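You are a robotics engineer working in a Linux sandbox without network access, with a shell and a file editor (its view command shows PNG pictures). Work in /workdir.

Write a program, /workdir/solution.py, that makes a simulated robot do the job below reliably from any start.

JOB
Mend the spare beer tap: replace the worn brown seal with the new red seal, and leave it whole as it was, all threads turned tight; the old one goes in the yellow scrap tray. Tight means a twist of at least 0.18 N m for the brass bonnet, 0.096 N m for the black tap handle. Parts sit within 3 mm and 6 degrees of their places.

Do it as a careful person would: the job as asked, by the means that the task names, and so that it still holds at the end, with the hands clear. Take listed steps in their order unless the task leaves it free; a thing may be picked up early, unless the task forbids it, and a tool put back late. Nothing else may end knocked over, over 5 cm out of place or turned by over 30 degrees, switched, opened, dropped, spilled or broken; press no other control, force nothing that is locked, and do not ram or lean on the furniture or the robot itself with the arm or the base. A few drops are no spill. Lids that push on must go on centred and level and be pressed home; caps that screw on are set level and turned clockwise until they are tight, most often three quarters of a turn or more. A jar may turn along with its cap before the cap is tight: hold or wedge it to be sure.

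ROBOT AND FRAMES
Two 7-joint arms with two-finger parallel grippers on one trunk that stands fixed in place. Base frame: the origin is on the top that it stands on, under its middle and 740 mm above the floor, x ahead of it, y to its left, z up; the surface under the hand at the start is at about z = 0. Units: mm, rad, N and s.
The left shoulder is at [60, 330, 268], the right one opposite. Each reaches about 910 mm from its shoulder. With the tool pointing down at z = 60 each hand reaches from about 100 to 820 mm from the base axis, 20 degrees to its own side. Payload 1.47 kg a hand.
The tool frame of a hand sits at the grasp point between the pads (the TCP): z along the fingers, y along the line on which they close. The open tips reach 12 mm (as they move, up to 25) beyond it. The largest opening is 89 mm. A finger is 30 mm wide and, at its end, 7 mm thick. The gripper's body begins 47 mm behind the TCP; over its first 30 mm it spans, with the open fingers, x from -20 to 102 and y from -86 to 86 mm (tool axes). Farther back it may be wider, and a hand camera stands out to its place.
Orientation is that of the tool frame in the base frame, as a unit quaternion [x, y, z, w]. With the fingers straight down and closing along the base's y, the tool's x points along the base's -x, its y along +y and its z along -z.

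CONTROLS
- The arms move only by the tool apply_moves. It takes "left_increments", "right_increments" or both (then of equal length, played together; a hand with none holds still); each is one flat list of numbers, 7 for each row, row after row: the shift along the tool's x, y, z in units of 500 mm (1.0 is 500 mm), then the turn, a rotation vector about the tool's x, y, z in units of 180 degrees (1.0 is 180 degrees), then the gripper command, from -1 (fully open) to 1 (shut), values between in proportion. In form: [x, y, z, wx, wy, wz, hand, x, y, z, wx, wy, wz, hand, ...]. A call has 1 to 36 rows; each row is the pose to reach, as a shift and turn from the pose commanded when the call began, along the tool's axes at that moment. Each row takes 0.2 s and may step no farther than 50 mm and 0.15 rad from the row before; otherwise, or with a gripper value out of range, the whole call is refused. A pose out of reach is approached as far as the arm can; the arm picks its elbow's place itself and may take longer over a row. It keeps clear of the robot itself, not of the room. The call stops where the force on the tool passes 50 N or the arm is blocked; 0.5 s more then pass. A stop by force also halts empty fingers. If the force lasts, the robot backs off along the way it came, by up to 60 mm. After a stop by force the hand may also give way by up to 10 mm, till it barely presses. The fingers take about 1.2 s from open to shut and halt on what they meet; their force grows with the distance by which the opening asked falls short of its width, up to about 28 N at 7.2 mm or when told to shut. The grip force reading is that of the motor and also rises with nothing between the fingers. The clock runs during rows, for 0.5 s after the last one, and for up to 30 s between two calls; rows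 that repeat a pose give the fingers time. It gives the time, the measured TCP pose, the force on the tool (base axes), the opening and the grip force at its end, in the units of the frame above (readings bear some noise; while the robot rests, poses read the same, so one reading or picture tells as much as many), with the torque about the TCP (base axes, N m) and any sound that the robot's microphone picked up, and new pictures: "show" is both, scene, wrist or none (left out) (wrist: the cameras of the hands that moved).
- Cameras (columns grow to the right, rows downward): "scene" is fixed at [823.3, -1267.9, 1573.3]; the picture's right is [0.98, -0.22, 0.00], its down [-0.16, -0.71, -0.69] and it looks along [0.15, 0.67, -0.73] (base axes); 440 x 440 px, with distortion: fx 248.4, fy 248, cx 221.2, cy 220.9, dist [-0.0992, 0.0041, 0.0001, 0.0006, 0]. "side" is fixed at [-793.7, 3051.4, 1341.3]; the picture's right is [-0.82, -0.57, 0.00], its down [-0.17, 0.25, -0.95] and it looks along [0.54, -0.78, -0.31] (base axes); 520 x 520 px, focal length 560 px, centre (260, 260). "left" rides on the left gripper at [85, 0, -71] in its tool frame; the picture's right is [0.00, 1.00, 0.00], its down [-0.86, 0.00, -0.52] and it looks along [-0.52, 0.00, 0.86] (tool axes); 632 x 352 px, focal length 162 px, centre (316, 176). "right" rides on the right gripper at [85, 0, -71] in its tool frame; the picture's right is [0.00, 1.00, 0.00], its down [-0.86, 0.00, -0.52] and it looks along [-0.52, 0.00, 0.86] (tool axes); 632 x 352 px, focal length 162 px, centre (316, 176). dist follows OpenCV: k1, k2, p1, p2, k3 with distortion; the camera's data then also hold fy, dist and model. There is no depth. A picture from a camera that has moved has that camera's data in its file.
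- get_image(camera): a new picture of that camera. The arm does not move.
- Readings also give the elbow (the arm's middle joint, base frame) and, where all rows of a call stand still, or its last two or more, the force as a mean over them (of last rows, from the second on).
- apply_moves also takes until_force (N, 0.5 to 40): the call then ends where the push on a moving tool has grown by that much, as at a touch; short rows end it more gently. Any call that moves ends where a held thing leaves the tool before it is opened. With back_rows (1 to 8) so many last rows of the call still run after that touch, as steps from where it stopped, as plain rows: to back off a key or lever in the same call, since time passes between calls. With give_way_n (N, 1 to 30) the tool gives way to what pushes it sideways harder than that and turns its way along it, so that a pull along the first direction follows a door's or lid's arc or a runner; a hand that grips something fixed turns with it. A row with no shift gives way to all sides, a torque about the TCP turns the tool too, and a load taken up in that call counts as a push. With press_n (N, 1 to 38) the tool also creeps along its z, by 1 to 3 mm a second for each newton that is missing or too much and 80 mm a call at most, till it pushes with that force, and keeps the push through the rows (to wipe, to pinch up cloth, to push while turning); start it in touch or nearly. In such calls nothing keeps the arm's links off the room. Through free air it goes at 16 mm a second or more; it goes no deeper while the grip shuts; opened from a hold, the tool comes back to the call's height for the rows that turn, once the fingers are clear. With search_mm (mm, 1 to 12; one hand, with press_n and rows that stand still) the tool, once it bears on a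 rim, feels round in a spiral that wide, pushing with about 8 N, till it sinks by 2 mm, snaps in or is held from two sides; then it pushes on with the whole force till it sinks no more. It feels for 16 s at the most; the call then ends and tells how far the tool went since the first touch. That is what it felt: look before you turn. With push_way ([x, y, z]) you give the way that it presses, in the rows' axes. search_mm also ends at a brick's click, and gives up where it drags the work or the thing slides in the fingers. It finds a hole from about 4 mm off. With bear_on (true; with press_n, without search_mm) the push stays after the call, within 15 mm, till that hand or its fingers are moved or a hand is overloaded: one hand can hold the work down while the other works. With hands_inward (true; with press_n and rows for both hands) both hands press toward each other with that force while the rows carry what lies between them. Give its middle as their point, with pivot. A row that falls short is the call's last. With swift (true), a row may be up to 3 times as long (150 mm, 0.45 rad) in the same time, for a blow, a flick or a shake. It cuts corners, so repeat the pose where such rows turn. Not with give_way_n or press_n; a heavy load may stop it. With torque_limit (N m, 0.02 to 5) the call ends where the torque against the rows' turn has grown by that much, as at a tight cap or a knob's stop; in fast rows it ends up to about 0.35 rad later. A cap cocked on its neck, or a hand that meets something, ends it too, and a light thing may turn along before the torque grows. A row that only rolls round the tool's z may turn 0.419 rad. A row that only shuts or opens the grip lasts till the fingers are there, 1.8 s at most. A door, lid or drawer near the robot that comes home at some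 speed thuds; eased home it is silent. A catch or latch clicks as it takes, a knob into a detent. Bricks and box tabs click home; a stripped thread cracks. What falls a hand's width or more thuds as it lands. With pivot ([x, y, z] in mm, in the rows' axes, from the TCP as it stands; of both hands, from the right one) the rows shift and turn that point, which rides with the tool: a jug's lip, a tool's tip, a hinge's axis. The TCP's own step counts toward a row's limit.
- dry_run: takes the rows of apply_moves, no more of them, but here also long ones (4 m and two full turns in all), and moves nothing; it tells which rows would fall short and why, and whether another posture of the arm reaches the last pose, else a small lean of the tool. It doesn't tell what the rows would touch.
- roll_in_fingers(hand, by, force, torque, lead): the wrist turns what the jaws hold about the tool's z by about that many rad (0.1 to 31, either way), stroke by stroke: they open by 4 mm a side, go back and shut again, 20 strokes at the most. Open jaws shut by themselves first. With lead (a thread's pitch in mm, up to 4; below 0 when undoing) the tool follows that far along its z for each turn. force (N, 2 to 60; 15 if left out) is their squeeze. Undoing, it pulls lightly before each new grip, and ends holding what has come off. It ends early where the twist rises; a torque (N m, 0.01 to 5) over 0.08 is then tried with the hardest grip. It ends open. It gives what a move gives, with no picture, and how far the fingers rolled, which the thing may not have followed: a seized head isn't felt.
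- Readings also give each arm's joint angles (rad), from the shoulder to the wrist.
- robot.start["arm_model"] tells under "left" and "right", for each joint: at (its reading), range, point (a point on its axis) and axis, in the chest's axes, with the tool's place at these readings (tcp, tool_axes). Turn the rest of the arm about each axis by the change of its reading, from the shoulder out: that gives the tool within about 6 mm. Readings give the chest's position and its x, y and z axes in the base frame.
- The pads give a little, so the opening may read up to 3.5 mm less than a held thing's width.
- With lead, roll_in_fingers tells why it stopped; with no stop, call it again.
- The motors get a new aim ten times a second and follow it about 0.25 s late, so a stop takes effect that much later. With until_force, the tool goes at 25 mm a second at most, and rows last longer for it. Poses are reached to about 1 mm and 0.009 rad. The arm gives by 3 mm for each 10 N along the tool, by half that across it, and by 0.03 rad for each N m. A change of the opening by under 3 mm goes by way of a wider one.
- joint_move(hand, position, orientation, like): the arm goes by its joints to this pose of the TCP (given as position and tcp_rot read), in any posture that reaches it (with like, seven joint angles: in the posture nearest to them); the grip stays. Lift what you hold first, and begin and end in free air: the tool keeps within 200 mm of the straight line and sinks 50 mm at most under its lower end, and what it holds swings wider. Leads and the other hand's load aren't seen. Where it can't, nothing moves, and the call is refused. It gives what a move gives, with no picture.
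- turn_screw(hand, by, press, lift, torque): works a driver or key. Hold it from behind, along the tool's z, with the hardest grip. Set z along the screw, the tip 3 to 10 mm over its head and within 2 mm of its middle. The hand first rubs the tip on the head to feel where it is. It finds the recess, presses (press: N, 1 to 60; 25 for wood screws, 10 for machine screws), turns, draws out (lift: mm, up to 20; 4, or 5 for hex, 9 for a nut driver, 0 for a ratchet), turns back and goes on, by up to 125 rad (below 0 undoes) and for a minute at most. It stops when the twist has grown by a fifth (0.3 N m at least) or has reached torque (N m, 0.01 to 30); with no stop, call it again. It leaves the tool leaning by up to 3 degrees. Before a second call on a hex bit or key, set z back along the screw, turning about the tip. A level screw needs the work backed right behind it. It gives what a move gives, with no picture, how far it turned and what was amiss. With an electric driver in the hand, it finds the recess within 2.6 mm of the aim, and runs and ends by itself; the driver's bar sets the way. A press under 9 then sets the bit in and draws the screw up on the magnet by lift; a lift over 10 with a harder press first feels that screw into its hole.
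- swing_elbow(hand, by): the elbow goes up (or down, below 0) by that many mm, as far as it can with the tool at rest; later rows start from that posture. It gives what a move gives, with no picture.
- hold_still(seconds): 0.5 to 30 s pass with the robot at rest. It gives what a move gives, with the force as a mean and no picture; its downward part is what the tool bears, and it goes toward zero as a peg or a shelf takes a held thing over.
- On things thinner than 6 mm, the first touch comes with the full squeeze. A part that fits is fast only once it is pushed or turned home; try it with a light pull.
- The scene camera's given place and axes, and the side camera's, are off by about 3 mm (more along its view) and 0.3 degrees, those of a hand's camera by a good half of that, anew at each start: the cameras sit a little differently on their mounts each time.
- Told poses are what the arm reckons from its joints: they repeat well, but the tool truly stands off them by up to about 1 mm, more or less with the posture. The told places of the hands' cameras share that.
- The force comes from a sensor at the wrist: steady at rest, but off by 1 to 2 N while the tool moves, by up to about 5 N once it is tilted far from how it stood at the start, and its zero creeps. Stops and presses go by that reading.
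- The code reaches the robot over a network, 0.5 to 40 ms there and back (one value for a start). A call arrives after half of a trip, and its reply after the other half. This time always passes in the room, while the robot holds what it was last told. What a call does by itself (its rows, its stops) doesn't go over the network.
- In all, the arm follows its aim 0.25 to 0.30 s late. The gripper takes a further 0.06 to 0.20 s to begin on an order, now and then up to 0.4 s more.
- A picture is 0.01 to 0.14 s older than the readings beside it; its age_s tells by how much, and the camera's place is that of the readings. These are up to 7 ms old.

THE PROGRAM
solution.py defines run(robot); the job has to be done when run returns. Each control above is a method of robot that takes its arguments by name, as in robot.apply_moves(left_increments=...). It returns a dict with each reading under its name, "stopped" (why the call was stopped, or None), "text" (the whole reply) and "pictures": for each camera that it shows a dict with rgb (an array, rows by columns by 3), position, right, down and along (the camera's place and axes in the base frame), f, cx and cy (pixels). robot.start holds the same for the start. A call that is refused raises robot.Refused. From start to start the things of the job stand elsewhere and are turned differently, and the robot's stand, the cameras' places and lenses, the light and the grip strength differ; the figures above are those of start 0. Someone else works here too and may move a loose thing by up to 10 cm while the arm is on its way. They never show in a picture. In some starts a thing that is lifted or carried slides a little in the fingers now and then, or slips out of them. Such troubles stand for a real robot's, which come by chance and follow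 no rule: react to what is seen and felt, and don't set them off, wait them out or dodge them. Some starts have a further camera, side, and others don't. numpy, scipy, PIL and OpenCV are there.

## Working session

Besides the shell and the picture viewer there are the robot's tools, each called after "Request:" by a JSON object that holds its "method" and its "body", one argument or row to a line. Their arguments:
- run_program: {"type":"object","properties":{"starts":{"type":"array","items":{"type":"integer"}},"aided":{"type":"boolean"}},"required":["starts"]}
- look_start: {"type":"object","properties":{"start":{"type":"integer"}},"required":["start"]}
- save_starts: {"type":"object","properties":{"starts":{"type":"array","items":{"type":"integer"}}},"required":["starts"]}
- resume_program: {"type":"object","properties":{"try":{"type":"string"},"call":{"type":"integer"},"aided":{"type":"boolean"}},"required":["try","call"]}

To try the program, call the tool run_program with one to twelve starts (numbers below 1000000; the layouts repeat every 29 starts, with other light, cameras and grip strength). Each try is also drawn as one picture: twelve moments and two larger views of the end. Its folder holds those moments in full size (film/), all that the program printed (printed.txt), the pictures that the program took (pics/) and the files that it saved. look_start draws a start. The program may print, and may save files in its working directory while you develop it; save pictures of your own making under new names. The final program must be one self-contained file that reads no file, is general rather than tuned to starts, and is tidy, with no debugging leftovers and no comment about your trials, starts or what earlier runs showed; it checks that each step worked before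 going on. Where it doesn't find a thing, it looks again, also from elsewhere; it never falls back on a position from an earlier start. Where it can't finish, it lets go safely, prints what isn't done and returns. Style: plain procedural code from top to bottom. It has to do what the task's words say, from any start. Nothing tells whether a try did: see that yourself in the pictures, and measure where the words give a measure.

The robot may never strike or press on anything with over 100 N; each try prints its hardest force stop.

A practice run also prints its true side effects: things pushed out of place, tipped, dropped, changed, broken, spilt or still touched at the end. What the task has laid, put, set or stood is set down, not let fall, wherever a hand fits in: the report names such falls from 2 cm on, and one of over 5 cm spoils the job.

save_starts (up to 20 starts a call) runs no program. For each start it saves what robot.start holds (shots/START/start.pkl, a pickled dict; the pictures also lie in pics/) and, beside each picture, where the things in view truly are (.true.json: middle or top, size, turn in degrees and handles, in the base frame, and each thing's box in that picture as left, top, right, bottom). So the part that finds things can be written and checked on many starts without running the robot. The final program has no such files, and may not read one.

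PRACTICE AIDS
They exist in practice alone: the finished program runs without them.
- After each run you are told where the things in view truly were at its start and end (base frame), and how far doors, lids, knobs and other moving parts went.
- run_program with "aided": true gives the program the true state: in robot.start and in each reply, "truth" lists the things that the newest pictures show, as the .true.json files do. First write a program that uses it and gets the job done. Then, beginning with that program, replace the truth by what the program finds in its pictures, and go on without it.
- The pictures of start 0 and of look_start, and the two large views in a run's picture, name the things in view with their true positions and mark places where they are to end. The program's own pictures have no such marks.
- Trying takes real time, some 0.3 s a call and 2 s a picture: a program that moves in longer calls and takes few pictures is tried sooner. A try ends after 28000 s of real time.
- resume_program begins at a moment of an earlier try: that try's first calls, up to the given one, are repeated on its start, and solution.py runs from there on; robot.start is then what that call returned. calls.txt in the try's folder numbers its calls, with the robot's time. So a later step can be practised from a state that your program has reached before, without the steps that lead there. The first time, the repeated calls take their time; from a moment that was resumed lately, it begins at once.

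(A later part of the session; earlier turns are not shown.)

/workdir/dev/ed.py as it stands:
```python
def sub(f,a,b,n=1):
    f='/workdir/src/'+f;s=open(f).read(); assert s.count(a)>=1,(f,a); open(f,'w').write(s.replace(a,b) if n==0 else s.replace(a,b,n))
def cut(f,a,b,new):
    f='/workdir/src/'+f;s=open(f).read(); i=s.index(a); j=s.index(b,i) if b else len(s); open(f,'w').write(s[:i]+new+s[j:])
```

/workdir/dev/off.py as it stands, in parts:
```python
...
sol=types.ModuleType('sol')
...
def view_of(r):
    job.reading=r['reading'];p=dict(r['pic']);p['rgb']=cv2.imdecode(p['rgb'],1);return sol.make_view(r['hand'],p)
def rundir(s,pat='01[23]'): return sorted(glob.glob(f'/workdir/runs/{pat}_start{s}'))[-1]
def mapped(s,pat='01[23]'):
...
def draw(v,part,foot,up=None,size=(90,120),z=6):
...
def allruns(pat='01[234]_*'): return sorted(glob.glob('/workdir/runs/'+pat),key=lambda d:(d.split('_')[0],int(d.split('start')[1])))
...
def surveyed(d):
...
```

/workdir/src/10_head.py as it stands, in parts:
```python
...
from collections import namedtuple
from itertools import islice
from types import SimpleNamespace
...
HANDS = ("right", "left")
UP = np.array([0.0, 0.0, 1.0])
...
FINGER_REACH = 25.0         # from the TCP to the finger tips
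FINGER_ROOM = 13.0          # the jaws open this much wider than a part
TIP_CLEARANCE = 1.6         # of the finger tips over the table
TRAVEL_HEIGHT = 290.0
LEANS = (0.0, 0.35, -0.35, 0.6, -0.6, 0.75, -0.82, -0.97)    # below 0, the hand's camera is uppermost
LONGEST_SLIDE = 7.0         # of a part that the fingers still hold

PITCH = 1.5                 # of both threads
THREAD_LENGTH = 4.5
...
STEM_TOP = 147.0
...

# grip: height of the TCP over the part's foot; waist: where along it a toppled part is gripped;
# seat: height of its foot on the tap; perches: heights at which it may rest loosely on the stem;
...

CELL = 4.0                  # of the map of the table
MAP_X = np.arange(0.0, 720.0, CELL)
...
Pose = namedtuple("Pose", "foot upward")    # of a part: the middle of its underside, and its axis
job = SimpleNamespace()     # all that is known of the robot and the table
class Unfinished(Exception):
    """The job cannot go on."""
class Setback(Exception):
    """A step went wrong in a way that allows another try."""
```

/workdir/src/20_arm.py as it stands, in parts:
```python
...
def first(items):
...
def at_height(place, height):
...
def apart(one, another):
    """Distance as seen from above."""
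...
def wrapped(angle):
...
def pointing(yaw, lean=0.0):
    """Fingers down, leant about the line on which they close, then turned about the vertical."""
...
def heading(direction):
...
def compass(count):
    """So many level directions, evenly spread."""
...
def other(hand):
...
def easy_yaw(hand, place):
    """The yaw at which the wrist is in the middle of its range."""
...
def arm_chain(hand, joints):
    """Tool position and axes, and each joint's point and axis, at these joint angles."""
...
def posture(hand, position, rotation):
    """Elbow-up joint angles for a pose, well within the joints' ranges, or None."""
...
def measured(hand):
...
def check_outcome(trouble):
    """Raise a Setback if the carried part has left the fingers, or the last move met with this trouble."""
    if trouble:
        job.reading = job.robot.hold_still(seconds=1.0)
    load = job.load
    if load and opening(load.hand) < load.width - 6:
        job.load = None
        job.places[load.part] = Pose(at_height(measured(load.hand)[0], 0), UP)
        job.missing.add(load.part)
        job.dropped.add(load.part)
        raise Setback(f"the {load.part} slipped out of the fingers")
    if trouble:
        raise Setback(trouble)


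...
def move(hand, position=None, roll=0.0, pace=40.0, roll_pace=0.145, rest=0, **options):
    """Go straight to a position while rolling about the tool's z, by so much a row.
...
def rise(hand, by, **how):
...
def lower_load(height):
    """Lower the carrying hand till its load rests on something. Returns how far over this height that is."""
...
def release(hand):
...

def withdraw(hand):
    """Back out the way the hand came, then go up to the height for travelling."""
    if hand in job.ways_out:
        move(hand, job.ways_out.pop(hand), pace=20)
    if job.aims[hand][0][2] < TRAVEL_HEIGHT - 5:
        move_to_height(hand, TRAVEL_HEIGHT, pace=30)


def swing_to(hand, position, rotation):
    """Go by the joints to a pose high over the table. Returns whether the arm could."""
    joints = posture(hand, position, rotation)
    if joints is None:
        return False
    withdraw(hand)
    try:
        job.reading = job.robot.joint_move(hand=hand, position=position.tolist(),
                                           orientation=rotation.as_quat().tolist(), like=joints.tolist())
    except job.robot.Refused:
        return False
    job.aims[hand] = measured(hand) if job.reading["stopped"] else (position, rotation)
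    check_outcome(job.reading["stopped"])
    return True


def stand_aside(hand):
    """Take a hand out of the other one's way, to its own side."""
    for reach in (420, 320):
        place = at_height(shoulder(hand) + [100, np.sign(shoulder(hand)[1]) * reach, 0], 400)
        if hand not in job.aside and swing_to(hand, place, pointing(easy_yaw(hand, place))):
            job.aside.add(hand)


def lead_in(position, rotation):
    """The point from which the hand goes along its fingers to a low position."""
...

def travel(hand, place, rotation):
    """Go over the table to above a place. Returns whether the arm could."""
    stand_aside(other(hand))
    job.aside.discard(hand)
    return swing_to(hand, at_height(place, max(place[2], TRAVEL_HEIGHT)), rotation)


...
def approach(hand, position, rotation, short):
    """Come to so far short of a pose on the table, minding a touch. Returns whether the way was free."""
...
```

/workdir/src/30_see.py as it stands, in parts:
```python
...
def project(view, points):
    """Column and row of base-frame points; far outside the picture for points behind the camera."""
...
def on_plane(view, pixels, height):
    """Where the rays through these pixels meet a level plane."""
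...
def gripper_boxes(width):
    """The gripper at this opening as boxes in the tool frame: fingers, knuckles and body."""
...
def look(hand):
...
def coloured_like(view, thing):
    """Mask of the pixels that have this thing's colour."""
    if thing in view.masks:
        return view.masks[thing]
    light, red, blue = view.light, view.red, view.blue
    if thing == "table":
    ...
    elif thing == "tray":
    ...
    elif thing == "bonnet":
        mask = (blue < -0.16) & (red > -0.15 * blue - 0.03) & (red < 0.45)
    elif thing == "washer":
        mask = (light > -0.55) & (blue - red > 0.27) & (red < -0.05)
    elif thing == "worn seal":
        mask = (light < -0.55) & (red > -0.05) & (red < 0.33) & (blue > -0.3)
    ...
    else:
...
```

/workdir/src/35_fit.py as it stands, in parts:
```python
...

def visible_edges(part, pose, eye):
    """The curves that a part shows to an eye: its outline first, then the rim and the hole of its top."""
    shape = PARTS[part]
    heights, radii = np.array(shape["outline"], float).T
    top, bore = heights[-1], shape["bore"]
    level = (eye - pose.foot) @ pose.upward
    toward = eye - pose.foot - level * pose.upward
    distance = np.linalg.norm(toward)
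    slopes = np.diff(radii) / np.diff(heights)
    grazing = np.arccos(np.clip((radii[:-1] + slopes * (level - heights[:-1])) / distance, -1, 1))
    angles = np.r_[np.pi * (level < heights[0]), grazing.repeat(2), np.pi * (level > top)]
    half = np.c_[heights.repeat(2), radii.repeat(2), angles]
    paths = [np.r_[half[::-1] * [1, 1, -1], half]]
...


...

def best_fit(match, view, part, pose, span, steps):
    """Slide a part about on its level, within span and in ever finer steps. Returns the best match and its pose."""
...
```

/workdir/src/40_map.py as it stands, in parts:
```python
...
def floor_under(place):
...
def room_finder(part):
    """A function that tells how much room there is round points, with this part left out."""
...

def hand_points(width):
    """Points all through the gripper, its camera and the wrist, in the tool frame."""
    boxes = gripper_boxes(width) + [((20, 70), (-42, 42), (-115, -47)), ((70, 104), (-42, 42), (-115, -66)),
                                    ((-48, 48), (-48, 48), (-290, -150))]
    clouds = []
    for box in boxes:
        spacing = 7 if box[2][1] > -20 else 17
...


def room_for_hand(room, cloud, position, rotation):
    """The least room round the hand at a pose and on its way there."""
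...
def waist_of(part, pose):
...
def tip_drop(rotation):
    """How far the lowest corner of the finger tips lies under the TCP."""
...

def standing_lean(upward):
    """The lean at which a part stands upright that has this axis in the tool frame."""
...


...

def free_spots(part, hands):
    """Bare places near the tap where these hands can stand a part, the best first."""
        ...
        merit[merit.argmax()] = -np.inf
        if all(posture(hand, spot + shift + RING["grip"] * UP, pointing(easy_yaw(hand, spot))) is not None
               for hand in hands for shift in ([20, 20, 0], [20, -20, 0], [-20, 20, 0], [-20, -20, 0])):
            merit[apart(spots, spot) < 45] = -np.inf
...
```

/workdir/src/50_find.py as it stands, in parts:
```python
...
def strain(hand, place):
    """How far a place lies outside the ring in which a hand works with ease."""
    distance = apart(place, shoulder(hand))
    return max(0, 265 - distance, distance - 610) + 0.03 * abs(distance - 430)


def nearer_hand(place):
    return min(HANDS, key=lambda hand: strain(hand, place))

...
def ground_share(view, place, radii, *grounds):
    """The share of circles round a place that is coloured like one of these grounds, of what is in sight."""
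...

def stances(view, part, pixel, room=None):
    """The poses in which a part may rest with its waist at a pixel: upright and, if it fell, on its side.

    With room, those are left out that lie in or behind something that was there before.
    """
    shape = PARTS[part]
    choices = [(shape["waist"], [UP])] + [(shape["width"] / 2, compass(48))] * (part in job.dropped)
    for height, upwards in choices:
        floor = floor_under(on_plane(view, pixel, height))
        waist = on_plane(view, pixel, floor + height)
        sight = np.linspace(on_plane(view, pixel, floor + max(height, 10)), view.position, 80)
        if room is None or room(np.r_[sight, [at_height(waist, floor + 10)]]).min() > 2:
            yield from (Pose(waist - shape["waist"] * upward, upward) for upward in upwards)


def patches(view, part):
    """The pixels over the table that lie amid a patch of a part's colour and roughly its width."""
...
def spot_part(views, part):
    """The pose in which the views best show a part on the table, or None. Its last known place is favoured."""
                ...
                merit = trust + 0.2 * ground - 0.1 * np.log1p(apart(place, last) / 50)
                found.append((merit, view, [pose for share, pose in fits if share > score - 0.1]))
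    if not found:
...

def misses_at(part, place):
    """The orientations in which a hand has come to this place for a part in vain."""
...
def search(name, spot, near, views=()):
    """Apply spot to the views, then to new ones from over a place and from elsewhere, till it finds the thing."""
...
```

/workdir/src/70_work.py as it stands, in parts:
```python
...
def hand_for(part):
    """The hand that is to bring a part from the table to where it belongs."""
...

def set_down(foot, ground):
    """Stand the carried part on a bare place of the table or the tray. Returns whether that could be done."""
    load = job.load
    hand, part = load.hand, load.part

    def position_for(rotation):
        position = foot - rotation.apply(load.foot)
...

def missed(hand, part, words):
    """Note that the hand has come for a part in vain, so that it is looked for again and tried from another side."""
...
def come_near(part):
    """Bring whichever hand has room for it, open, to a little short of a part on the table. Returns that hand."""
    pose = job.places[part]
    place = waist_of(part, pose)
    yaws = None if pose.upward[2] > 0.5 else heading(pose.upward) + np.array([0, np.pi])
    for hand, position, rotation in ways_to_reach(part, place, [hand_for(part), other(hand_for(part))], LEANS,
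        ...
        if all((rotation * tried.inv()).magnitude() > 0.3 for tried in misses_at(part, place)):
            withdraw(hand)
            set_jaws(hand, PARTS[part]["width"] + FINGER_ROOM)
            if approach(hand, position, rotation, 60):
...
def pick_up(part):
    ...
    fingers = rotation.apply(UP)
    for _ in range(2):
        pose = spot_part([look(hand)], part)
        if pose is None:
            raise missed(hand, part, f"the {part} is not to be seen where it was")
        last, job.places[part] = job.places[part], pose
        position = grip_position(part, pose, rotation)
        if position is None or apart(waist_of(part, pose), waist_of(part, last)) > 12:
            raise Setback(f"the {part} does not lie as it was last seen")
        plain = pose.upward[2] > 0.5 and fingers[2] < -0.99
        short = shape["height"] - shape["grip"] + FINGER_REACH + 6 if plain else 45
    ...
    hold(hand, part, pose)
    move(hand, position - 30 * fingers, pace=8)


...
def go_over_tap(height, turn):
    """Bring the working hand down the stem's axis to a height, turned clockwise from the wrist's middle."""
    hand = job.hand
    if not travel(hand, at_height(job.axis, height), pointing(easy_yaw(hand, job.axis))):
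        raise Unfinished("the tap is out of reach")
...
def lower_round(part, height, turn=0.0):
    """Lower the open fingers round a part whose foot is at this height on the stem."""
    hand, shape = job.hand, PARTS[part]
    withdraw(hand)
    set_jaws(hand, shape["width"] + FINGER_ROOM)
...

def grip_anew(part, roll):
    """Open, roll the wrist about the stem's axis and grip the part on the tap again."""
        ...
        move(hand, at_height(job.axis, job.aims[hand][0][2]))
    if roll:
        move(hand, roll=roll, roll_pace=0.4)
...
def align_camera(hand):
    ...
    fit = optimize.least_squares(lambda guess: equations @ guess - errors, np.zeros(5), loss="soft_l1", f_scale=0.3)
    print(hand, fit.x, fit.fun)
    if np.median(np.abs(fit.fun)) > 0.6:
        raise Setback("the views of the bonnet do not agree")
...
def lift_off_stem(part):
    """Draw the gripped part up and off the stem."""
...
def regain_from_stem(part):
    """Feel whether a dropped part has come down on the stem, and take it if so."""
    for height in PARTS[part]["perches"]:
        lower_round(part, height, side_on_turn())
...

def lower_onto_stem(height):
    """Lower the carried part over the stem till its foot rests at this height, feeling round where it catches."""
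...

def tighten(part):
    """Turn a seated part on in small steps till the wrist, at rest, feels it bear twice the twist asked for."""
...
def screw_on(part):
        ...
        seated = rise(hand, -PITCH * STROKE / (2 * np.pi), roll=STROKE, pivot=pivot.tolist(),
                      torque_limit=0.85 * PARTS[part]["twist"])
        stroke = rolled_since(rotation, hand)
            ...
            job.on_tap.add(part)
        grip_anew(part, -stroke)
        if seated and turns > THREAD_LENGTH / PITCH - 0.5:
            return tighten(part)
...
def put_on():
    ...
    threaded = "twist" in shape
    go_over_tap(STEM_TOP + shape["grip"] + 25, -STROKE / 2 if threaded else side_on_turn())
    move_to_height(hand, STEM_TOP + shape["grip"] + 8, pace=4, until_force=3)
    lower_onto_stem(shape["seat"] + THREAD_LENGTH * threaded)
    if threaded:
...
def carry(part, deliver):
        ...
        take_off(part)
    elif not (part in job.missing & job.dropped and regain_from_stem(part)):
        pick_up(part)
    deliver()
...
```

View /workdir/view/b18.png

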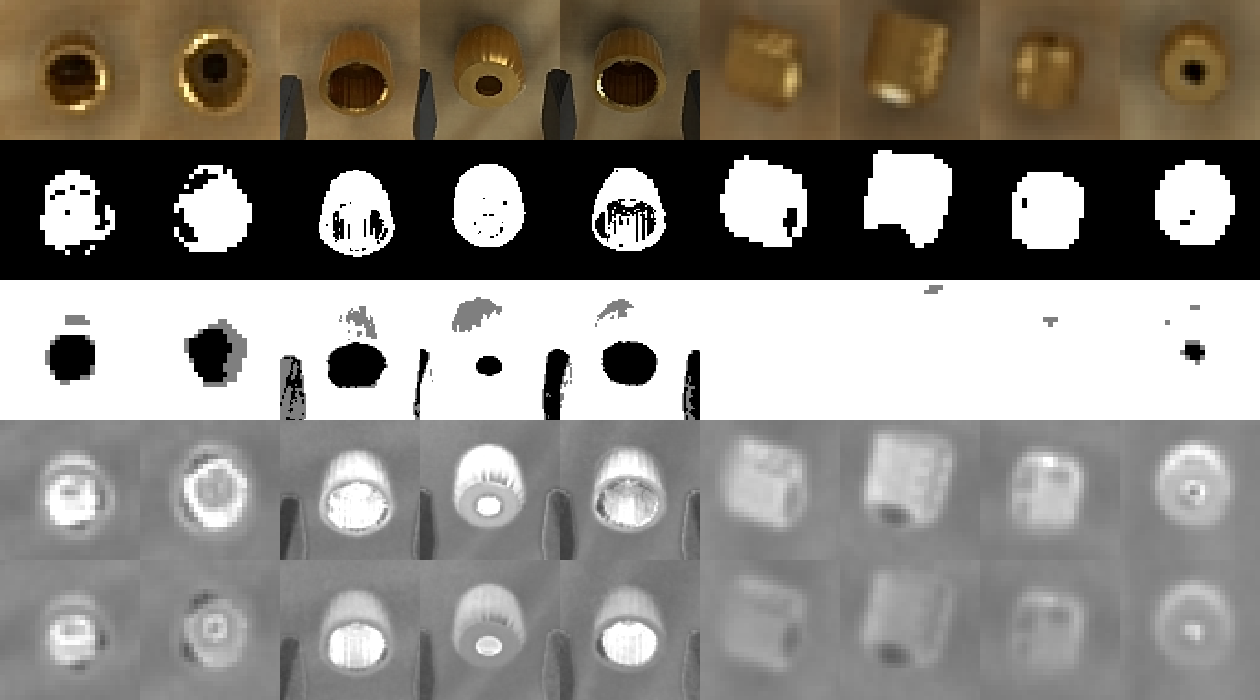

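```bash
cd /workdir && rm -rf src_v016 && cp -r src src_v016 && cd dev && cat > e20.py <<'E'
from ed import *
# ---------------- head
f='10_head.py'
sub(f,'''LONGEST_SLIDE = 7.0         # of a part that the fingers still hold
''','''EASY_LEANS = (-0.55, 0.6)
YAWS = np.radians(np.arange(0, 360, 15))
''')
cut(f,'# grip: height of the TCP','CELL = 4.0','''# grip: height of the TCP over the part's foot; slide: how far it may slide and still be held;
# waist: where along it a toppled part is gripped; rests: (tilt, height of the waist) in which it
# can lie on the table; settle: from how much more tilt it falls into such a rest;
# seat: height of its foot on the tap; perches: heights at which it may hang loosely on the stem;
# twist: what makes its thread tight (N m); outline: (height, radius) from the foot up;
# bores: radii of the holes in its foot and its top; likeness: how much of the outline must be seen.
RING = dict(width=22.0, height=8.0, grip=26.6, slide=7.0,
            waist=4.0, rests=[(0.0, 4.0), (np.pi / 2, 11.0)], settle=0.7,
            outline=[(0, 11.2), (8, 11.2)], bores=(5.4, 5.4), likeness=0.75)
PARTS = {
    "handle": dict(width=26.7, height=96.0, grip=78.0, slide=32.0,
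                   waist=66.0, rests=[(0.0, 66.0), (1.505, 13.0)], settle=0.0,
                   seat=138.0, perches=[142.5], twist=0.096,
                   outline=[(15, 8.5), (28, 8.5), (57, 12.3), (74, 13.2), (86, 12.6), (93.4, 10.5)],
                   bores=(0.0, 0.0), likeness=0.62),
    "bonnet": dict(width=33.0, height=27.0, grip=30.0, slide=14.0,
                   waist=14.0, rests=[(0.0, 14.0), (np.pi / 2, 16.5), (np.pi, 13.5)], settle=0.35,
                   seat=100.8, perches=[123.0, 105.5], twist=0.18,
                   outline=[(0, 16.3), (20.4, 16.6), (27.5, 13.4)], bores=(13.3, 6.0), likeness=0.75),
    "washer": dict(RING, seat=116.0, perches=[138.0, 127.0, 116.0]),
    "worn seal": dict(RING, seat=108.0, perches=[138.0, 123.0, 108.0]),
    "new seal": dict(RING, seat=108.0, perches=[138.0, 123.0, 108.0]),
}

''')
# ---------------- arm
f='20_arm.py'
sub(f,'''    if trouble:
        job.reading = job.robot.hold_still(seconds=1.0)
    load = job.load
''','''    load = job.load
    if trouble or load and job.reading[load.hand + "_finger_force"] < 10:
        job.reading = job.robot.hold_still(seconds=1.0)
''')
cut(f,'def swing_to(','def stand_aside(','''def joint_move(hand, position, rotation, joints):
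    """Go to a pose in the posture nearest to these joint angles. Returns whether the arm found a way."""
    try:
        job.reading = job.robot.joint_move(hand=hand, position=position.tolist(),
                                           orientation=rotation.as_quat().tolist(), like=joints.tolist())
    except job.robot.Refused:
        return False
    job.aims[hand] = measured(hand) if job.reading["stopped"] else (position, rotation)
    check_outcome(job.reading["stopped"])
    return True


def swing_to(hand, position, rotation):
    """Go by the joints to a pose high over the table, in one swing or else in three. Returns whether the arm could."""
    joints = posture(hand, position, rotation)
    if joints is None:
        return False
    withdraw(hand)
    if joint_move(hand, position, rotation, joints):
        return True
    for station in np.linspace(job.reading[hand + "_joint angles"], joints, 4)[1:-1]:
        tcp, tool_axes, _, _ = arm_chain(hand, station)
        joint_move(hand, over_table(tcp), Rotation.from_matrix(tool_axes), station)
    return joint_move(hand, position, rotation, joints)


''')
sub(f,'''def withdraw(hand):''','''def over_table(place):
    return at_height(place, max(place[2], TRAVEL_HEIGHT))


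def withdraw(hand):''')
sub(f,'swing_to(hand, at_height(place, max(place[2], TRAVEL_HEIGHT)), rotation)','swing_to(hand, over_table(place), rotation)')
sub(f,'''def travel(hand, place, rotation):''','''def has_posture_for(hand, position, rotation):
    """Whether an arm can take up a low pose, and the high one from which it comes down to it."""
    return all(posture(hand, point, rotation) is not None for point in (position, over_table(lead_in(position, rotation))))


def travel(hand, place, rotation):''')
# ---------------- see
f='30_see.py'
sub(f,'''        mask = (blue < -0.16) & (red > -0.15 * blue - 0.03) & (red < 0.45)
''','''        mask = (blue < -0.16) & (red > -0.15 * blue - 0.03) & (red < 0.45)
        glints_and_hollows = (light > 0.25) | (light < -0.9) & (red > 0.1)
        mask |= glints_and_hollows & ndimage.binary_dilation(ndimage.binary_opening(mask), iterations=3)
''')
# ---------------- fit
f='35_fit.py'
cut(f,'def visible_edges','    distance = np.linalg.norm(toward)','''def visible_edges(part, pose, eye):
    """The curves that a part shows to an eye: its outline first, then the rim and the hole of its nearer end."""
    shape = PARTS[part]
    heights, radii = np.array(shape["outline"], float).T
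    bore = shape["bores"][1]
    if (eye - pose.foot) @ pose.upward < 0:
        pose = Pose(pose.foot + heights[-1] * pose.upward, -pose.upward)
        heights, radii, bore = heights[-1] - heights[::-1], radii[::-1], shape["bores"][0]
    top = heights[-1]
    level = (eye - pose.foot) @ pose.upward
    toward = eye - pose.foot - level * pose.upward
''')
sub(f,'''def best_fit(''','''def enclosed(view, curves):
    """Mask of the pixels in sight that lie within these closed curves."""
    mask = np.zeros(view.free.shape, np.uint8)
    for curve in curves:
        cv2.fillPoly(mask, [np.rint(16 * project(view, curve)).astype(np.int32)], 1, shift=4)
    return view.free & (mask > 0)


def hollow_match(view, part, pose):
    """The share of the bonnet's picture that is dark where it is open to the eye, and bright elsewhere."""
    if part != "bonnet":
        return 1.0
    curves = visible_edges(part, pose, view.position)
    body, hole = enclosed(view, curves[:1]), enclosed(view, curves[2:3])
    if not body.any():
        return 0.0
    dark = view.light < np.percentile(view.light[body], 75) - 0.6
    return np.mean((dark == hole)[body])


def best_fit(''')
# ---------------- map
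f='40_map.py'
cut(f,'def hand_points(','    clouds = []','''def hand_points(width):
    """Points all through the gripper, the gap between its fingers, its camera and the wrist, in the tool frame."""
    boxes = gripper_boxes(width) + [((-15, 15), (-width / 2, width / 2), (-10, FINGER_REACH)),
                                    ((20, 70), (-42, 42), (-115, -47)), ((70, 104), (-42, 42), (-115, -66)),
                                    ((-48, 48), (-48, 48), (-290, -150))]
''')
cut(f,'def standing_lean(','def free_spots(','''def resting_pose(part, place, rest, direction):
    """The pose of a part that rests with its waist over a place, tilted toward a level direction."""
    tilt, height = rest
    upward = Rotation.from_euler("ZY", [heading(direction), tilt]).apply(UP)
    return Pose(place + height * UP - PARTS[part]["waist"] * upward, upward)


def best_rest(part, upward):
    """The most upright rest into which a part with this axis in the tool frame can be put, and the lean for that."""
    shape = PARTS[part]
    standing = np.arctan2(-upward[0], -upward[2])
    choices = []
    for rest in shape["rests"]:
        exact = min(wrapped(standing + rest[0]), wrapped(standing - rest[0]), key=abs)
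        lean = np.clip(np.clip(exact, *EASY_LEANS), exact - shape["settle"], exact + shape["settle"])
        choices.append((max(0, min(LEANS) - lean - 0.05, lean - max(LEANS) - 0.03), rest, lean))
    return min(choices)[1:]


def grip_position(part, pose, rotation):
    """Where the TCP must be to grip a part. A leaning hand takes a flat ring with the lower corner of its pads."""
    shape = PARTS[part]
    across, _, fingers = rotation.as_matrix().T
    waist, upright = waist_of(part, pose), pose.upward[2] > 0.5
    pinch = (FINGER_REACH - 4) * fingers
    if upright and shape["height"] < 10:
        pinch = pinch - 10 * np.sign(round(across[2], 1)) * across
    tips = floor_under(waist) + (shape["grip"] - FINGER_REACH if upright else TIP_CLEARANCE)
    return at_height(waist - pinch, tips + tip_drop(rotation))


def grips(part, pose):
    """(rank, position, rotation) of the grips on a part. The rank begins with the tilt at which it can be put down."""
    for yaw in YAWS if abs(pose.upward[2]) > 0.5 else heading(pose.upward) + np.array([0, np.pi]):
        for lean in LEANS:
            rotation = pointing(yaw, lean)
            rest, next_lean = best_rest(part, rotation.inv().apply(pose.upward))
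            yield (rest[0], round(max(abs(lean), abs(next_lean)), 2)), grip_position(part, pose, rotation), rotation


def ways_to_reach(part, hands, choices, least_room):
    """Those ranked poses for handling a part that have room and reach, as (hand, position, rotation), the best first."""
    room, cloud = room_finder(part), hand_points(PARTS[part]["width"] + FINGER_ROOM)
    if job.load:
        cloud = np.r_[cloud, np.linspace(job.load.foot, waist_of(part, job.load), 8)]
    cramped = []
    for _, group in groupby(sorted(choices, key=first), first):
        ways = [(room_for_hand(room, cloud, position, rotation), position, rotation) for _, position, rotation in group]
        for hand in hands:
            easy = pointing(easy_yaw(hand, ways[0][1])).inv()
            for spare, position, rotation in sorted(ways, key=lambda way: 2 * (easy * way[2]).magnitude() - min(way[0], 25)):
                if spare > least_room and has_posture_for(hand, position, rotation):
                    if spare > AMPLE_ROOM:
                        yield hand, position, rotation
                    else:
                        cramped.append((-spare, hand, position, rotation))
    for way in sorted(cramped, key=first):
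        yield way[1:]


def ways_to_set_down(place, least_room):
    """(position, rotation, pose of the part) for putting the carried part down, so that it can be righted if need be."""
    load = job.load
    rest, lean = best_rest(load.part, load.upward)
    choices = []
    for yaw in YAWS:
        rotation = pointing(yaw, lean)
        position = place + rest[1] * UP - rotation.apply(waist_of(load.part, load))
        choices.append((0, at_height(position, max(position[2], place[2] + tip_drop(rotation))), rotation))
    for _, position, rotation in list(ways_to_reach(load.part, [load.hand], choices, least_room)):
        pose = resting_pose(load.part, place, rest, rotation.apply(load.upward))
        righting = (grip for grip in grips(load.part, pose) if grip[0][0] < rest[0])
        if rest[0] == 0 or any(ways_to_reach(load.part, HANDS, righting, 2 * AMPLE_ROOM)):
            yield position, rotation, pose


''')
sub(f,'''        if all(posture(hand, spot + shift + RING["grip"] * UP, pointing(easy_yaw(hand, spot))) is not None
''','''        if all(has_posture_for(hand, spot + shift + RING["grip"] * UP, pointing(easy_yaw(hand, spot)))
''')
sub('10_head.py','from itertools import islice','from itertools import groupby, islice')
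sub('10_head.py','TRAVEL_HEIGHT = 290.0\n','''AMPLE_ROOM = 5.0            # round the hand, by the map
SCANT_ROOM = -4.0           # the map makes things a little larger than they are
TRAVEL_HEIGHT = 290.0
''')
# ---------------- find
f='50_find.py'
sub(f,'distance - 610)','distance - 570)')
sub(f,'''    return min(HANDS, key=lambda hand: strain(hand, place))''','''    return min(HANDS, key=lambda hand: strain(hand, place) + 6 * (hand in job.aside))''')
cut(f,'def stances(','def patches(','''def stances(view, part, pixel, room=None):
    """The poses in which a part may rest with its waist at a pixel: upright and, if it fell, in its other rests.

    With room, those are left out that lie in or behind something that was there before.
    """
    for tilt, height in PARTS[part]["rests"][:None if part in job.dropped else 1]:
        floor = floor_under(on_plane(view, pixel, height))
        place = at_height(on_plane(view, pixel, floor + height), floor)
        sight = np.linspace(on_plane(view, pixel, floor + max(height, 10)), view.position, 80)
        if room is None or room(np.r_[sight, [place + 10 * UP]]).min() > 2:
            for direction in compass(48 if np.sin(tilt) > 0.5 else 1):
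                yield resting_pose(part, place, (tilt, height), direction)


''')
cut(f,'''                found.append((merit, view''','def misses_at','''                found.append((merit, view, [pose for share, pose in fits if share > score - 0.2]))
    if not found:
        return None
    _, view, poses = max(found, key=first)
    return best_fit(edge_match, view, part, max(poses, key=lambda pose: support(views, part, pose)), 3.5, (0.5, 0.1))[1]


def support(views, part, pose):
    """How well the views together bear out that a part rests in this way. Standing on an end is a little favoured."""
    total = 0.0
    for view in views:
        sharpness, fitted = best_fit(edge_match, view, part, pose, 4, (1, 0.33))
        total += sharpness * hollow_match(view, part, fitted)
    return total * (1 + 0.05 * abs(pose.upward[2]))


''')
# ---------------- work
f='70_work.py'
cut(f,'def set_down(','def missed(','''def set_down(place, ground, least_room, leeway):
    """Put the carried part down on a bare place of the table or the tray. Returns whether that could be done.

    The part may come to bear by leeway higher than its sliding in the fingers accounts for.
    """
    hand, part = job.load.hand, job.load.part
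    for position, rotation, pose in islice(ways_to_set_down(place, least_room), 3):
        over = position + (PARTS[part]["slide"] + 7) * UP
        if not approach(hand, over, rotation, 45):
            continue
        if ground_share(look(hand), place, (6, 12, 18), ground) < 0.75:
            return False
        if move(hand, over, pace=5, rest=1, until_force=4):
            return False
        if not -6 < lower_load(position[2]) < PARTS[part]["slide"] + leeway:
            return False
        release(hand)
        job.places[part] = pose
        move(hand, job.aims[hand][0] - 55 * rotation.apply(UP), pace=12, rest=1)
        return True
    return False


def check_standing(hand, part):
    """Make sure that a part which the hand has just let go of stands upright where it was put."""
    pose = spot_part([look(hand)], part)
    if pose is None or apart(waist_of(part, pose), waist_of(part, job.places[part])) > 25:
        job.missing.add(part)
        job.dropped.add(part)
        raise Setback(f"the {part} is not where it was put")
    job.places[part] = pose
    if pose.upward[2] < 0.5:
        raise Setback(f"the {part} does not stand upright yet")
    job.dropped.discard(part)


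def stand_on_table():
    hand, part = job.load.hand, job.load.part
    for tried, spot in enumerate(free_spots(part, {hand, hand_for(part)})):
        if set_down(spot, "table", AMPLE_ROOM, 3 + 2 * tried):
            return check_standing(hand, part)
    raise Unfinished(f"there is no free spot for the {part}")


def lay_in_tray():
    hand, part = job.load.hand, job.load.part
    if not set_down(job.tray.middle, "tray", SCANT_ROOM, 3):
        job.tray = search("scrap tray", spot_tray, job.tray.middle)
        if not set_down(job.tray.middle, "tray", SCANT_ROOM, 3):
            raise Setback(f"the {hand} hand could not get into the scrap tray")
    check_standing(hand, part)


''')
cut(f,'''    pose = job.places[part]
    place = waist_of(part, pose)
    yaws =''','''            withdraw(hand)
            set_jaws''','''    pose, hands = job.places[part], [hand_for(part), other(hand_for(part))]
    for hand, position, rotation in ways_to_reach(part, hands, grips(part, pose), SCANT_ROOM):
        if all((rotation * tried.inv()).magnitude() > 0.3 for tried in misses_at(part, waist_of(part, pose))):
''')
sub(f,'''        position = grip_position(part, pose, rotation)
        if position is None or apart(waist_of(part, pose), waist_of(part, last)) > 12:
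            raise Setback(f"the {part} does not lie as it was last seen")
''','''        askew = abs(rotation.inv().apply(pose.upward)[1]) > 0.35 or pose.upward @ last.upward < 0.7
        if askew or apart(waist_of(part, pose), waist_of(part, last)) > 12:
            raise Setback(f"the {part} does not lie as it was last seen")
        position = grip_position(part, pose, rotation)
''')
sub(f,'''    for _ in range(2):
        pose = spot_part([look(hand)], part)
''','''    for _ in range(2):
        pose = spot_part([look(hand)], part)
''')
sub(f,'''    move(hand, position - 30 * fingers, pace=8)
''','''    if move(hand, position - 60 * fingers, pace=5, until_force=8):
        move(hand, position, pace=5, until_force=3)
        release(hand)
        job.places[part] = pose
        raise missed(hand, part, f"the {part} caught on something as it was lifted")
''')
sub(f,'''    print(hand, fit.x, fit.fun)
''','')
cut(f,'def grip_anew(','    if roll:','''def grip_anew(part, roll, height=None):
    """Open, roll the wrist about the stem's axis and grip the part on the tap again, at this height if given."""
    hand = job.hand
    release(hand)
    position = at_height(job.axis, height or job.aims[hand][0][2])
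    if np.linalg.norm(position - job.aims[hand][0]) > 0.05:
        move(hand, position)
''')
cut(f,'def lower_onto_stem(','def tighten(','''def feel_slide():
    """How far the carried handle has slid in the fingers, by touching its rim down on the top of the stem."""
    hand = job.hand
    rise(hand, 7)
    start, rotation = job.aims[hand]
    move(hand, start + rotation.apply([0, 5.5, 0]))
    slide = lower_load(STEM_TOP + PARTS["handle"]["grip"])
    rise(hand, 2)
    return slide


def lower_onto_stem(height):
    """Lower the carried part over the stem till the TCP is at this height, feeling round where the part catches."""
    hand, part = job.hand, job.load.part
    start, rotation = job.aims[hand]
    slide = 0.0 if part == "handle" else PARTS[part]["slide"]
    if part == "handle" and lower_load(height) > 2:
        slide = feel_slide()
    for nudge in [np.zeros(3), *1.2 * compass(4), *2.4 * compass(8)]:
        move(hand, at_height(start + rotation.apply(nudge), job.aims[hand][0][2] + 1.5))
        if -4 < lower_load(height) < slide + 2:
            return
    lift_off_stem(part)
    job.dropped.add(part)
    raise Setback(f"the {part} does not go down the stem")


''')
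sub(f,'''        grip_anew(part, -stroke)
''','''        grip_anew(part, -stroke, shape["seat"] + shape["grip"] + max(THREAD_LENGTH - PITCH * turns, 0))
''')
sub(f,'''    hand = job.hand
    turns = 0.0''','''    hand, shape = job.hand, PARTS[part]
    turns = 0.0''')
sub(f,'0.85 * PARTS[part]["twist"]','0.85 * shape["twist"]')
sub(f,'go_over_tap(STEM_TOP + shape["grip"] + 25,','go_over_tap(STEM_TOP + shape["grip"] + shape["slide"] + 15,')
sub(f,'lower_onto_stem(shape["seat"] + THREAD_LENGTH * threaded)','lower_onto_stem(shape["seat"] + shape["grip"] + THREAD_LENGTH * threaded)')
sub(f,'''    elif not (part in job.missing & job.dropped and regain_from_stem(part)):
''','''    elif not regain_from_stem(part):
''')
sub(f,'''    """Feel whether a dropped part has come down on the stem, and take it if so."""
''','''    """Feel whether a part that was lost over the tap has come down on the stem, and take it if so."""
    if part not in job.missing & job.dropped or apart(job.places[part].foot, job.axis) > 25:
        return False
''')
E
python3 e20.py && cat > t19.py <<'E'
# replay all spot_part calls of dropped parts from recorded runs
from off import *
import itertools
pat=sys.argv[1];show=[]
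for d in allruns(pat):
    s,R,V=surveyed(d)
    groups=[];
    for r in R:
        if r['part'] not in sol.PARTS or r['held'] or r['part'] not in r['places']: continue
        far='look_round' in r['names']
        if far and groups and groups[-1][0] and len(groups[-1][1])<4 and r['n']-groups[-1][1][-1]['n']<=2: groups[-1][1].append(r)
        else: groups.append((far,[r]))
    for far,G in groups:
        r=G[-1];part=r['part'];t=r['truth'].get(part)
        if not t or (len(sys.argv)>2 and part!=sys.argv[2]): continue
        job.places={k:sol.Pose(r['places'][k],r['ups'][k]) for k in r['places']};job.on_tap=set();job.dropped={part};job.missing={part} if far else set()
        job.camera_shifts[r['hand']]=r['shift']
        vs=[view_of(x) for x in G];t0=time.time();P=sol.spot_part(vs,part)
        if P is None: print(s,r['n'],far,part,'NONE',t['centre'],t['tilt']);continue
        c=P.foot+P.upward*sol.PARTS[part]['height']/2;tilt=np.degrees(np.arccos(np.clip(P.upward[2],-1,1)))
        print(s,r['n'],'far' if far else 'near',part,'err',(c-t['centre'])[:2].round(1),f"tilt {tilt:.0f}/{t['tilt']} head {np.degrees(sol.heading(P.upward)):.0f}/{t['yaw']}",f'{time.time()-t0:.1f}s','WRONG' if abs(tilt-t['tilt'])>30 else '')
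E
python3 t19.py '016_*' bonnet 2>&1 | awk '{print}' | head -80
```

```text
8 125 near bonnet err [ 0.8 -0.6] tilt 0/0 head 0/177.0 0.5s 
8 256 near bonnet err [ 0.7 -0.4] tilt 0/0 head 0/177.0 0.5s 
8 258 near bonnet err [ 0.8 -0.9] tilt 0/0 head 0/177.0 0.5s 
8 291 far bonnet err [-1.9 -1.4] tilt 180/180 head 0/136.0 1.4s 
8 298 near bonnet err [ 1.  -1.3] tilt 180/180 head 0/136.0 0.5s 
8 300 near bonnet err [ 0.7 -1.4] tilt 180/180 head 0/136.0 0.5s 
8 427 near bonnet err [ 1.5 -0. ] tilt 180/180 head 0/156.0 0.5s 
8 436 near bonnet err [1.1 0.1] tilt 180/180 head 0/156.0 0.5s 
8 462 far bonnet err [ 1.6 -0.4] tilt 0/180 head 0/156.0 1.4s WRONG
8 469 near bonnet err [ 1.4 -0.6] tilt 180/180 head 0/156.0 0.5s 
8 471 near bonnet err [ 0.8 -1.4] tilt 180/180 head 0/156.0 0.5s 
8 529 near bonnet err [ 0.9 -0.9] tilt 180/180 head 0/-166.0 0.5s 
8 538 near bonnet err [ 1.  -1.1] tilt 180/180 head 0/-166.0 0.5s 
8 540 near bonnet err [ 0.9 -1.6] tilt 180/180 head 0/-166.0 0.5s 
8 677 near bonnet err [ 0.8 -0.3] tilt 180/180 head 0/-105.0 0.5s 
8 686 near bonnet err [ 0.7 -0.4] tilt 180/180 head 0/-105.0 0.5s 
8 688 near bonnet err [-1.1  0.3] tilt 180/180 head 0/-103.0 0.5s 
8 708 near bonnet err [-0.2 -0.5] tilt 180/180 head 0/-103.0 0.5s 
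8 710 near bonnet err [-0.6 -0.8] tilt 180/180 head 0/-103.0 0.5s 
8 772 far bonnet err [-0.5 -1.4] tilt 180/180 head 0/74.0 1.4s 
8 779 near bonnet err [ 0.6 -0.4] tilt 180/180 head 0/74.0 0.5s 
8 781 near bonnet err [ 0.4 -1. ] tilt 180/180 head 0/74.0 0.5s 
8 812 far bonnet err [0.4 0. ] tilt 0/180 head 0/75.0 1.5s WRONG
8 819 near bonnet err [ 0.9 -1.1] tilt 180/180 head 0/75.0 0.6s 
8 821 near bonnet err [ 0.8 -1.5] tilt 180/180 head 0/75.0 0.6s 
10 144 near bonnet err [-0.8 -0.7] tilt 0/0 head 0/-75.0 0.7s 
14 140 near bonnet err [0.7 0. ] tilt 0/0 head 0/-168.0 0.6s 
14 242 near bonnet err [ 0.4 -0.1] tilt 0/0 head 0/-168.0 0.6s 
14 244 near bonnet err [ 0.3 -0.1] tilt 0/0 head 0/-168.0 0.6s 
17 158 far bonnet err [-1.8 -2.6] tilt 0/0 head 0/-149.0 1.9s 
17 165 near bonnet err [-0.8 -0.9] tilt 0/0 head 0/-149.0 0.6s 
17 167 near bonnet err [-0.3 -0.8] tilt 0/0 head 0/-149.0 0.6s 
17 184 near bonnet err [-0.2 -0.6] tilt 0/0 head 0/-150.0 0.6s 
17 412 near bonnet err [-0.4 -0.7] tilt 0/0 head 0/-150.0 0.6s 
17 414 near bonnet err [ 0.1 -0.5] tilt 0/0 head 0/-150.0 0.6s 
21 194 far bonnet err [ 1.7 -0.6] tilt 0/180 head 0/-74.0 1.4s WRONG
21 218 far bonnet err [ 0.  -0.6] tilt 0/180 head 0/-74.0 1.7s WRONG
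21 242 far bonnet err [-0.4  1.4] tilt 0/180 head 0/-74.0 1.7s WRONG
21 251 far bonnet err [ 0.4 -2. ] tilt 0/180 head 0/-74.0 1.8s WRONG
21 258 far bonnet err [0. 1.] tilt 180/180 head 0/-74.0 1.2s 
21 267 far bonnet err [-0.6  2.4] tilt 0/180 head 0/-74.0 1.8s WRONG
21 275 near bonnet err [-1.3  0. ] tilt 180/180 head 0/-74.0 0.6s 
21 277 near bonnet err [0.4 0.5] tilt 180/180 head 0/-74.0 0.6s 
21 294 near bonnet err [-0.1  0.9] tilt 180/180 head 0/46.0 0.6s 
21 413 near bonnet err [0.  1.1] tilt 180/180 head 0/46.0 0.6s 
21 415 near bonnet err [-0.1  1. ] tilt 180/180 head 0/46.0 0.6s 
21 482 near bonnet err [-0.7  1.7] tilt 180/180 head 0/52.0 0.5s 
21 491 near bonnet err [0.7 0.7] tilt 180/180 head 0/52.0 0.5s 
21 493 near bonnet err [0.1 0.9] tilt 180/180 head 0/52.0 0.5s 
21 626 near bonnet err [-0.8  0.7] tilt 180/180 head 0/0.0 0.5s 
21 635 near bonnet err [-0.9  0.9] tilt 180/180 head 0/0.0 0.5s 
21 637 near bonnet err [-1.1  0.9] tilt 180/180 head 0/0.0 0.5s 
21 717 far bonnet err [-0.   0.3] tilt 0/180 head 0/0.0 1.3s WRONG
21 724 near bonnet err [-0.4  0.6] tilt 180/180 head 0/0.0 0.5s 
21 726 near bonnet err [-0.2  0.2] tilt 180/180 head 0/0.0 0.5s 
21 1074 near bonnet err [-1.1 -0.3] tilt 180/180 head 0/0.0 0.5s 
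21 1083 near bonnet err [-1.3 -0.1] tilt 180/180 head 0/0.0 0.5s 
21 1085 near bonnet err [-0.8  0. ] tilt 180/180 head 0/0.0 0.5s 
21 1151 near bonnet err [-0.7  0.4] tilt 180/180 head 0/0.0 0.5s 
21 1160 near bonnet err [-1.1  0.4] tilt 180/180 head 0/0.0 0.5s 
21 1162 near bonnet err [-0.9  0.4] tilt 180/180 head 0/0.0 0.5s 
21 1435 near bonnet err [-0.2  0.7] tilt 180/180 head 0/0.0 0.5s 
25 160 far bonnet err [-0.3  0.3] tilt 90/90 head 180/-89.0 1.5s 
25 185 far bonnet err [-0.2 -1.3] tilt 90/90 head -173/-89.0 1.3s 
25 211 far bonnet err [-0.4 -0.7] tilt 90/90 head -173/-89.0 1.2s 
```

```bash
cd /workdir/dev && cat > t20.py <<'E'
from off import *
d=glob.glob('/workdir/runs/'+sys.argv[1])[0];n=int(sys.argv[2]);k=int(sys.argv[3])
s,R,V=surveyed(d);i=[r['n'] for r in R].index(n);G=R[i-k+1:i+1];r=G[-1];part=r['part'];t=r['truth'][part];print(t)
job.places={k:sol.Pose(r['places'][k],r['ups'][k]) for k in r['places']};job.on_tap=set();job.dropped={part};job.missing={part} if k>1 else set();job.camera_shifts[r['hand']]=r['shift']
vs=[view_of(x) for x in G];place=sol.at_height(t['centre'],sol.floor_under(np.array(t['centre'])))
for rest in sol.PARTS[part]['rests']:
    for dr in sol.compass(8 if np.sin(rest[0])>.5 else 1):
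        P=sol.resting_pose(part,place,rest,dr);o=[]
        for v in vs:
            c=sol.best_fit(sol.colour_match,v,part,P,12,(2,.7))[0];e,Q=sol.best_fit(sol.edge_match,v,part,P,4,(1,.33));o.append(f'{c:.2f} {e:.1f} {sol.hollow_match(v,part,Q):.2f}')
        print(f'{rest[0]:.1f} {np.degrees(sol.heading(dr)):5.0f}',' | '.join(o),f'{sol.support(vs,part,P):.1f}')
P=sol.spot_part(vs,part);print(P)
if P is None: P=sol.resting_pose(part,place,sol.PARTS[part]['rests'][0],[1,0])
sz=(30,30) if k>1 else (60,60)
if part=='handle': sz=(60,60) if k>1 else (150,150)
z=300//sz[0]
ims=[draw(v,part,P.foot,P.upward,sz,z) for v in vs]
import copy
for v in vs: v.rgb=np.dstack([sol.coloured_like(v,part).astype(np.uint8)*255]*3)
cv2.imwrite('/workdir/view/b20.png',np.vstack([np.hstack(ims),np.hstack([draw(v,part,P.foot,P.upward,sz,z) for v in vs])])[...,::-1])
E
python3 t20.py 016_start21 194 4; python3 t20.py 016_start25 160 4
```

```text
{'name': 'brass bonnet', 'centre': [240.0, -45.0, 14.0], 'size': [34.0, 34.0, 27.0], 'yaw': -74.0, 'tilt': 180, 'foot_top_z': [0.0, 27.0]}
0.0     0 0.76 6.5 0.82 | 0.73 6.4 0.76 | 0.70 6.3 0.77 | 0.74 6.0 0.80 20.8
1.6     0 0.69 5.2 0.50 | 0.64 5.6 0.50 | 0.62 6.5 0.62 | 0.67 5.6 0.58 12.7
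1.6    45 0.76 5.4 0.59 | 0.64 5.1 0.48 | 0.59 5.1 0.65 | 0.60 5.9 0.61 12.5
1.6    90 0.75 6.5 0.65 | 0.61 5.2 0.56 | 0.62 4.8 0.60 | 0.84 5.3 0.64 13.4
1.6   135 0.76 5.1 0.67 | 0.64 6.2 0.59 | 0.59 5.3 0.55 | 0.68 5.0 0.65 13.3
1.6   180 0.79 5.1 0.64 | 0.55 5.5 0.61 | 0.62 6.2 0.58 | 0.80 5.7 0.63 13.7
1.6  -135 0.74 5.7 0.63 | 0.70 5.0 0.61 | 0.62 5.2 0.72 | 0.78 5.7 0.57 13.6
1.6   -90 0.80 6.5 0.58 | 0.68 5.6 0.63 | 0.63 5.2 0.64 | 0.80 5.2 0.52 13.4
1.6   -45 0.74 5.3 0.50 | 0.70 5.9 0.56 | 0.55 5.5 0.61 | 0.67 4.9 0.51 11.8
3.1     0 0.75 6.7 0.76 | 0.70 6.4 0.78 | 0.83 6.4 0.69 | 0.75 6.2 0.75 20.1
Pose(foot=array([241.72, -45.55,   0.  ]), upward=array([0., 0., 1.]))
{'name': 'brass bonnet', 'centre': [445.0, 211.0, 17.0], 'size': [34.0, 34.0, 27.0], 'yaw': -89.0, 'tilt': 90, 'foot_top_z': [-6.0, 40.0]}
0.0     0 0.78 3.9 0.85 | 0.75 4.2 0.84 | 0.81 4.3 0.86 | 1.00 4.2 0.87 14.9
1.6     0 0.94 4.7 0.88 | 0.96 4.8 1.00 | 0.97 4.8 0.81 | 1.00 4.2 0.76 16.0
1.6    45 0.83 4.1 0.83 | 0.59 4.0 1.00 | 0.77 4.1 0.93 | 0.89 4.4 0.79 14.7
1.6    90 0.95 3.9 0.85 | 0.96 4.9 0.97 | 0.93 4.4 0.95 | 0.94 5.0 0.91 16.7
1.6   135 0.70 3.7 0.93 | 0.60 4.1 0.98 | 0.82 3.8 0.94 | 0.94 4.0 0.94 14.7
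1.6   180 0.95 5.0 0.96 | 0.98 5.0 1.00 | 0.91 4.9 0.94 | 1.00 4.4 0.94 18.5
1.6  -135 0.82 3.9 0.95 | 0.63 4.2 1.00 | 0.74 4.3 0.96 | 0.96 4.3 0.92 16.0
1.6   -90 0.97 4.0 0.96 | 0.87 4.4 0.94 | 0.92 4.1 0.85 | 0.95 5.0 0.96 16.3
1.6   -45 0.67 3.6 0.97 | 0.62 4.3 0.93 | 0.83 3.8 0.78 | 0.86 3.8 0.81 13.5
3.1     0 0.83 4.1 0.41 | 0.89 4.9 0.33 | 0.84 4.2 0.45 | 0.96 4.3 0.46 7.6
Pose(foot=array([458.24, 211.27,  16.5 ]), upward=array([-1.,  0.,  0.]))
```

View /workdir/view/b20.png

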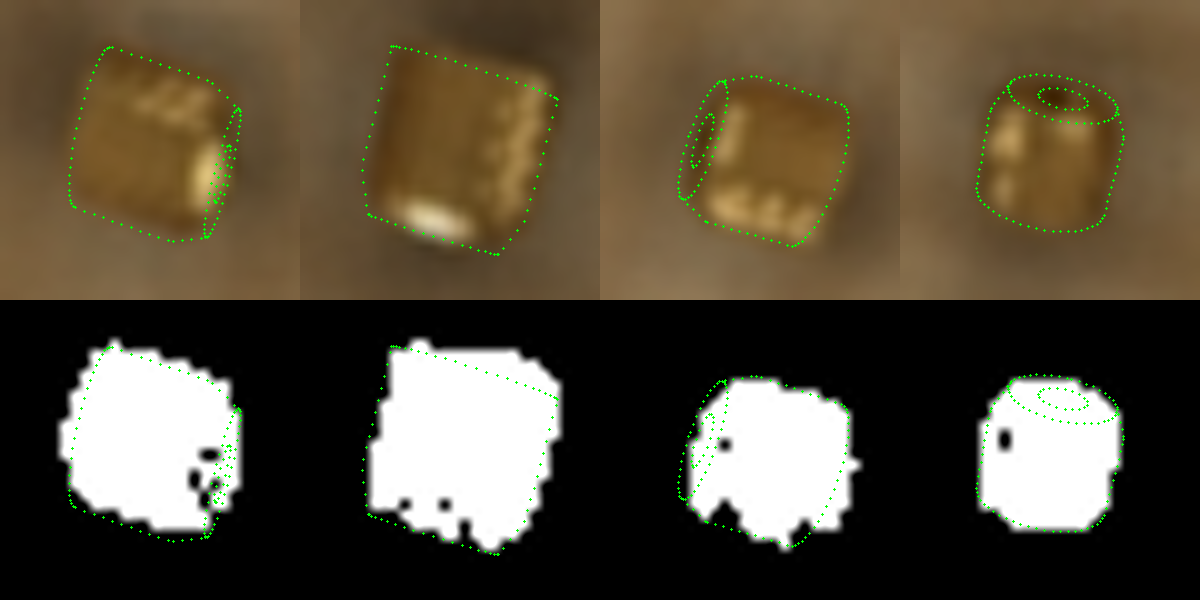

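```bash
cd /workdir/dev && cat > e21.py <<'E'
from ed import *
sub('35_fit.py','''        cv2.fillPoly(mask, [np.rint(16 * project(view, curve)).astype(np.int32)], 1, shift=4)
''','''        pixels = project(view, curve)
        inward = pixels.mean(axis=0) - pixels
        pixels += 0.5 * inward / (np.linalg.norm(inward, axis=1, keepdims=True) + 1e-9)
        cv2.fillPoly(mask, [np.rint(16 * pixels).astype(np.int32)], 1, shift=4)
''')
sub('10_head.py','bores=(13.3, 6.0), likeness=0.75','bores=(12.6, 6.0), likeness=0.7')
sub('35_fit.py','75) - 0.6','75) - 0.5')
E
python3 e21.py; python3 t20.py 016_start21 194 4 | sed -n '2p;11p'; python3 t19.py '016_*' > /tmp/o.txt 2>&1; grep -c . /tmp/o.txt; grep "WRONG\|NONE\|rror" /tmp/o.txt
```

```text
0.0     0 0.76 6.5 0.74 | 0.73 6.4 0.69 | 0.70 6.3 0.66 | 0.74 6.0 0.71 18.6
3.1     0 0.75 6.9 0.89 | 0.70 6.7 0.91 | 0.83 6.4 0.88 | 0.75 6.4 0.90 24.7
165
10 421 False new seal NONE [307.0, 327.0, 4.0] 0
14 365 far worn seal err [ 2.7 -0.6] tilt 90/0 head 120/1.0 0.8s WRONG
```

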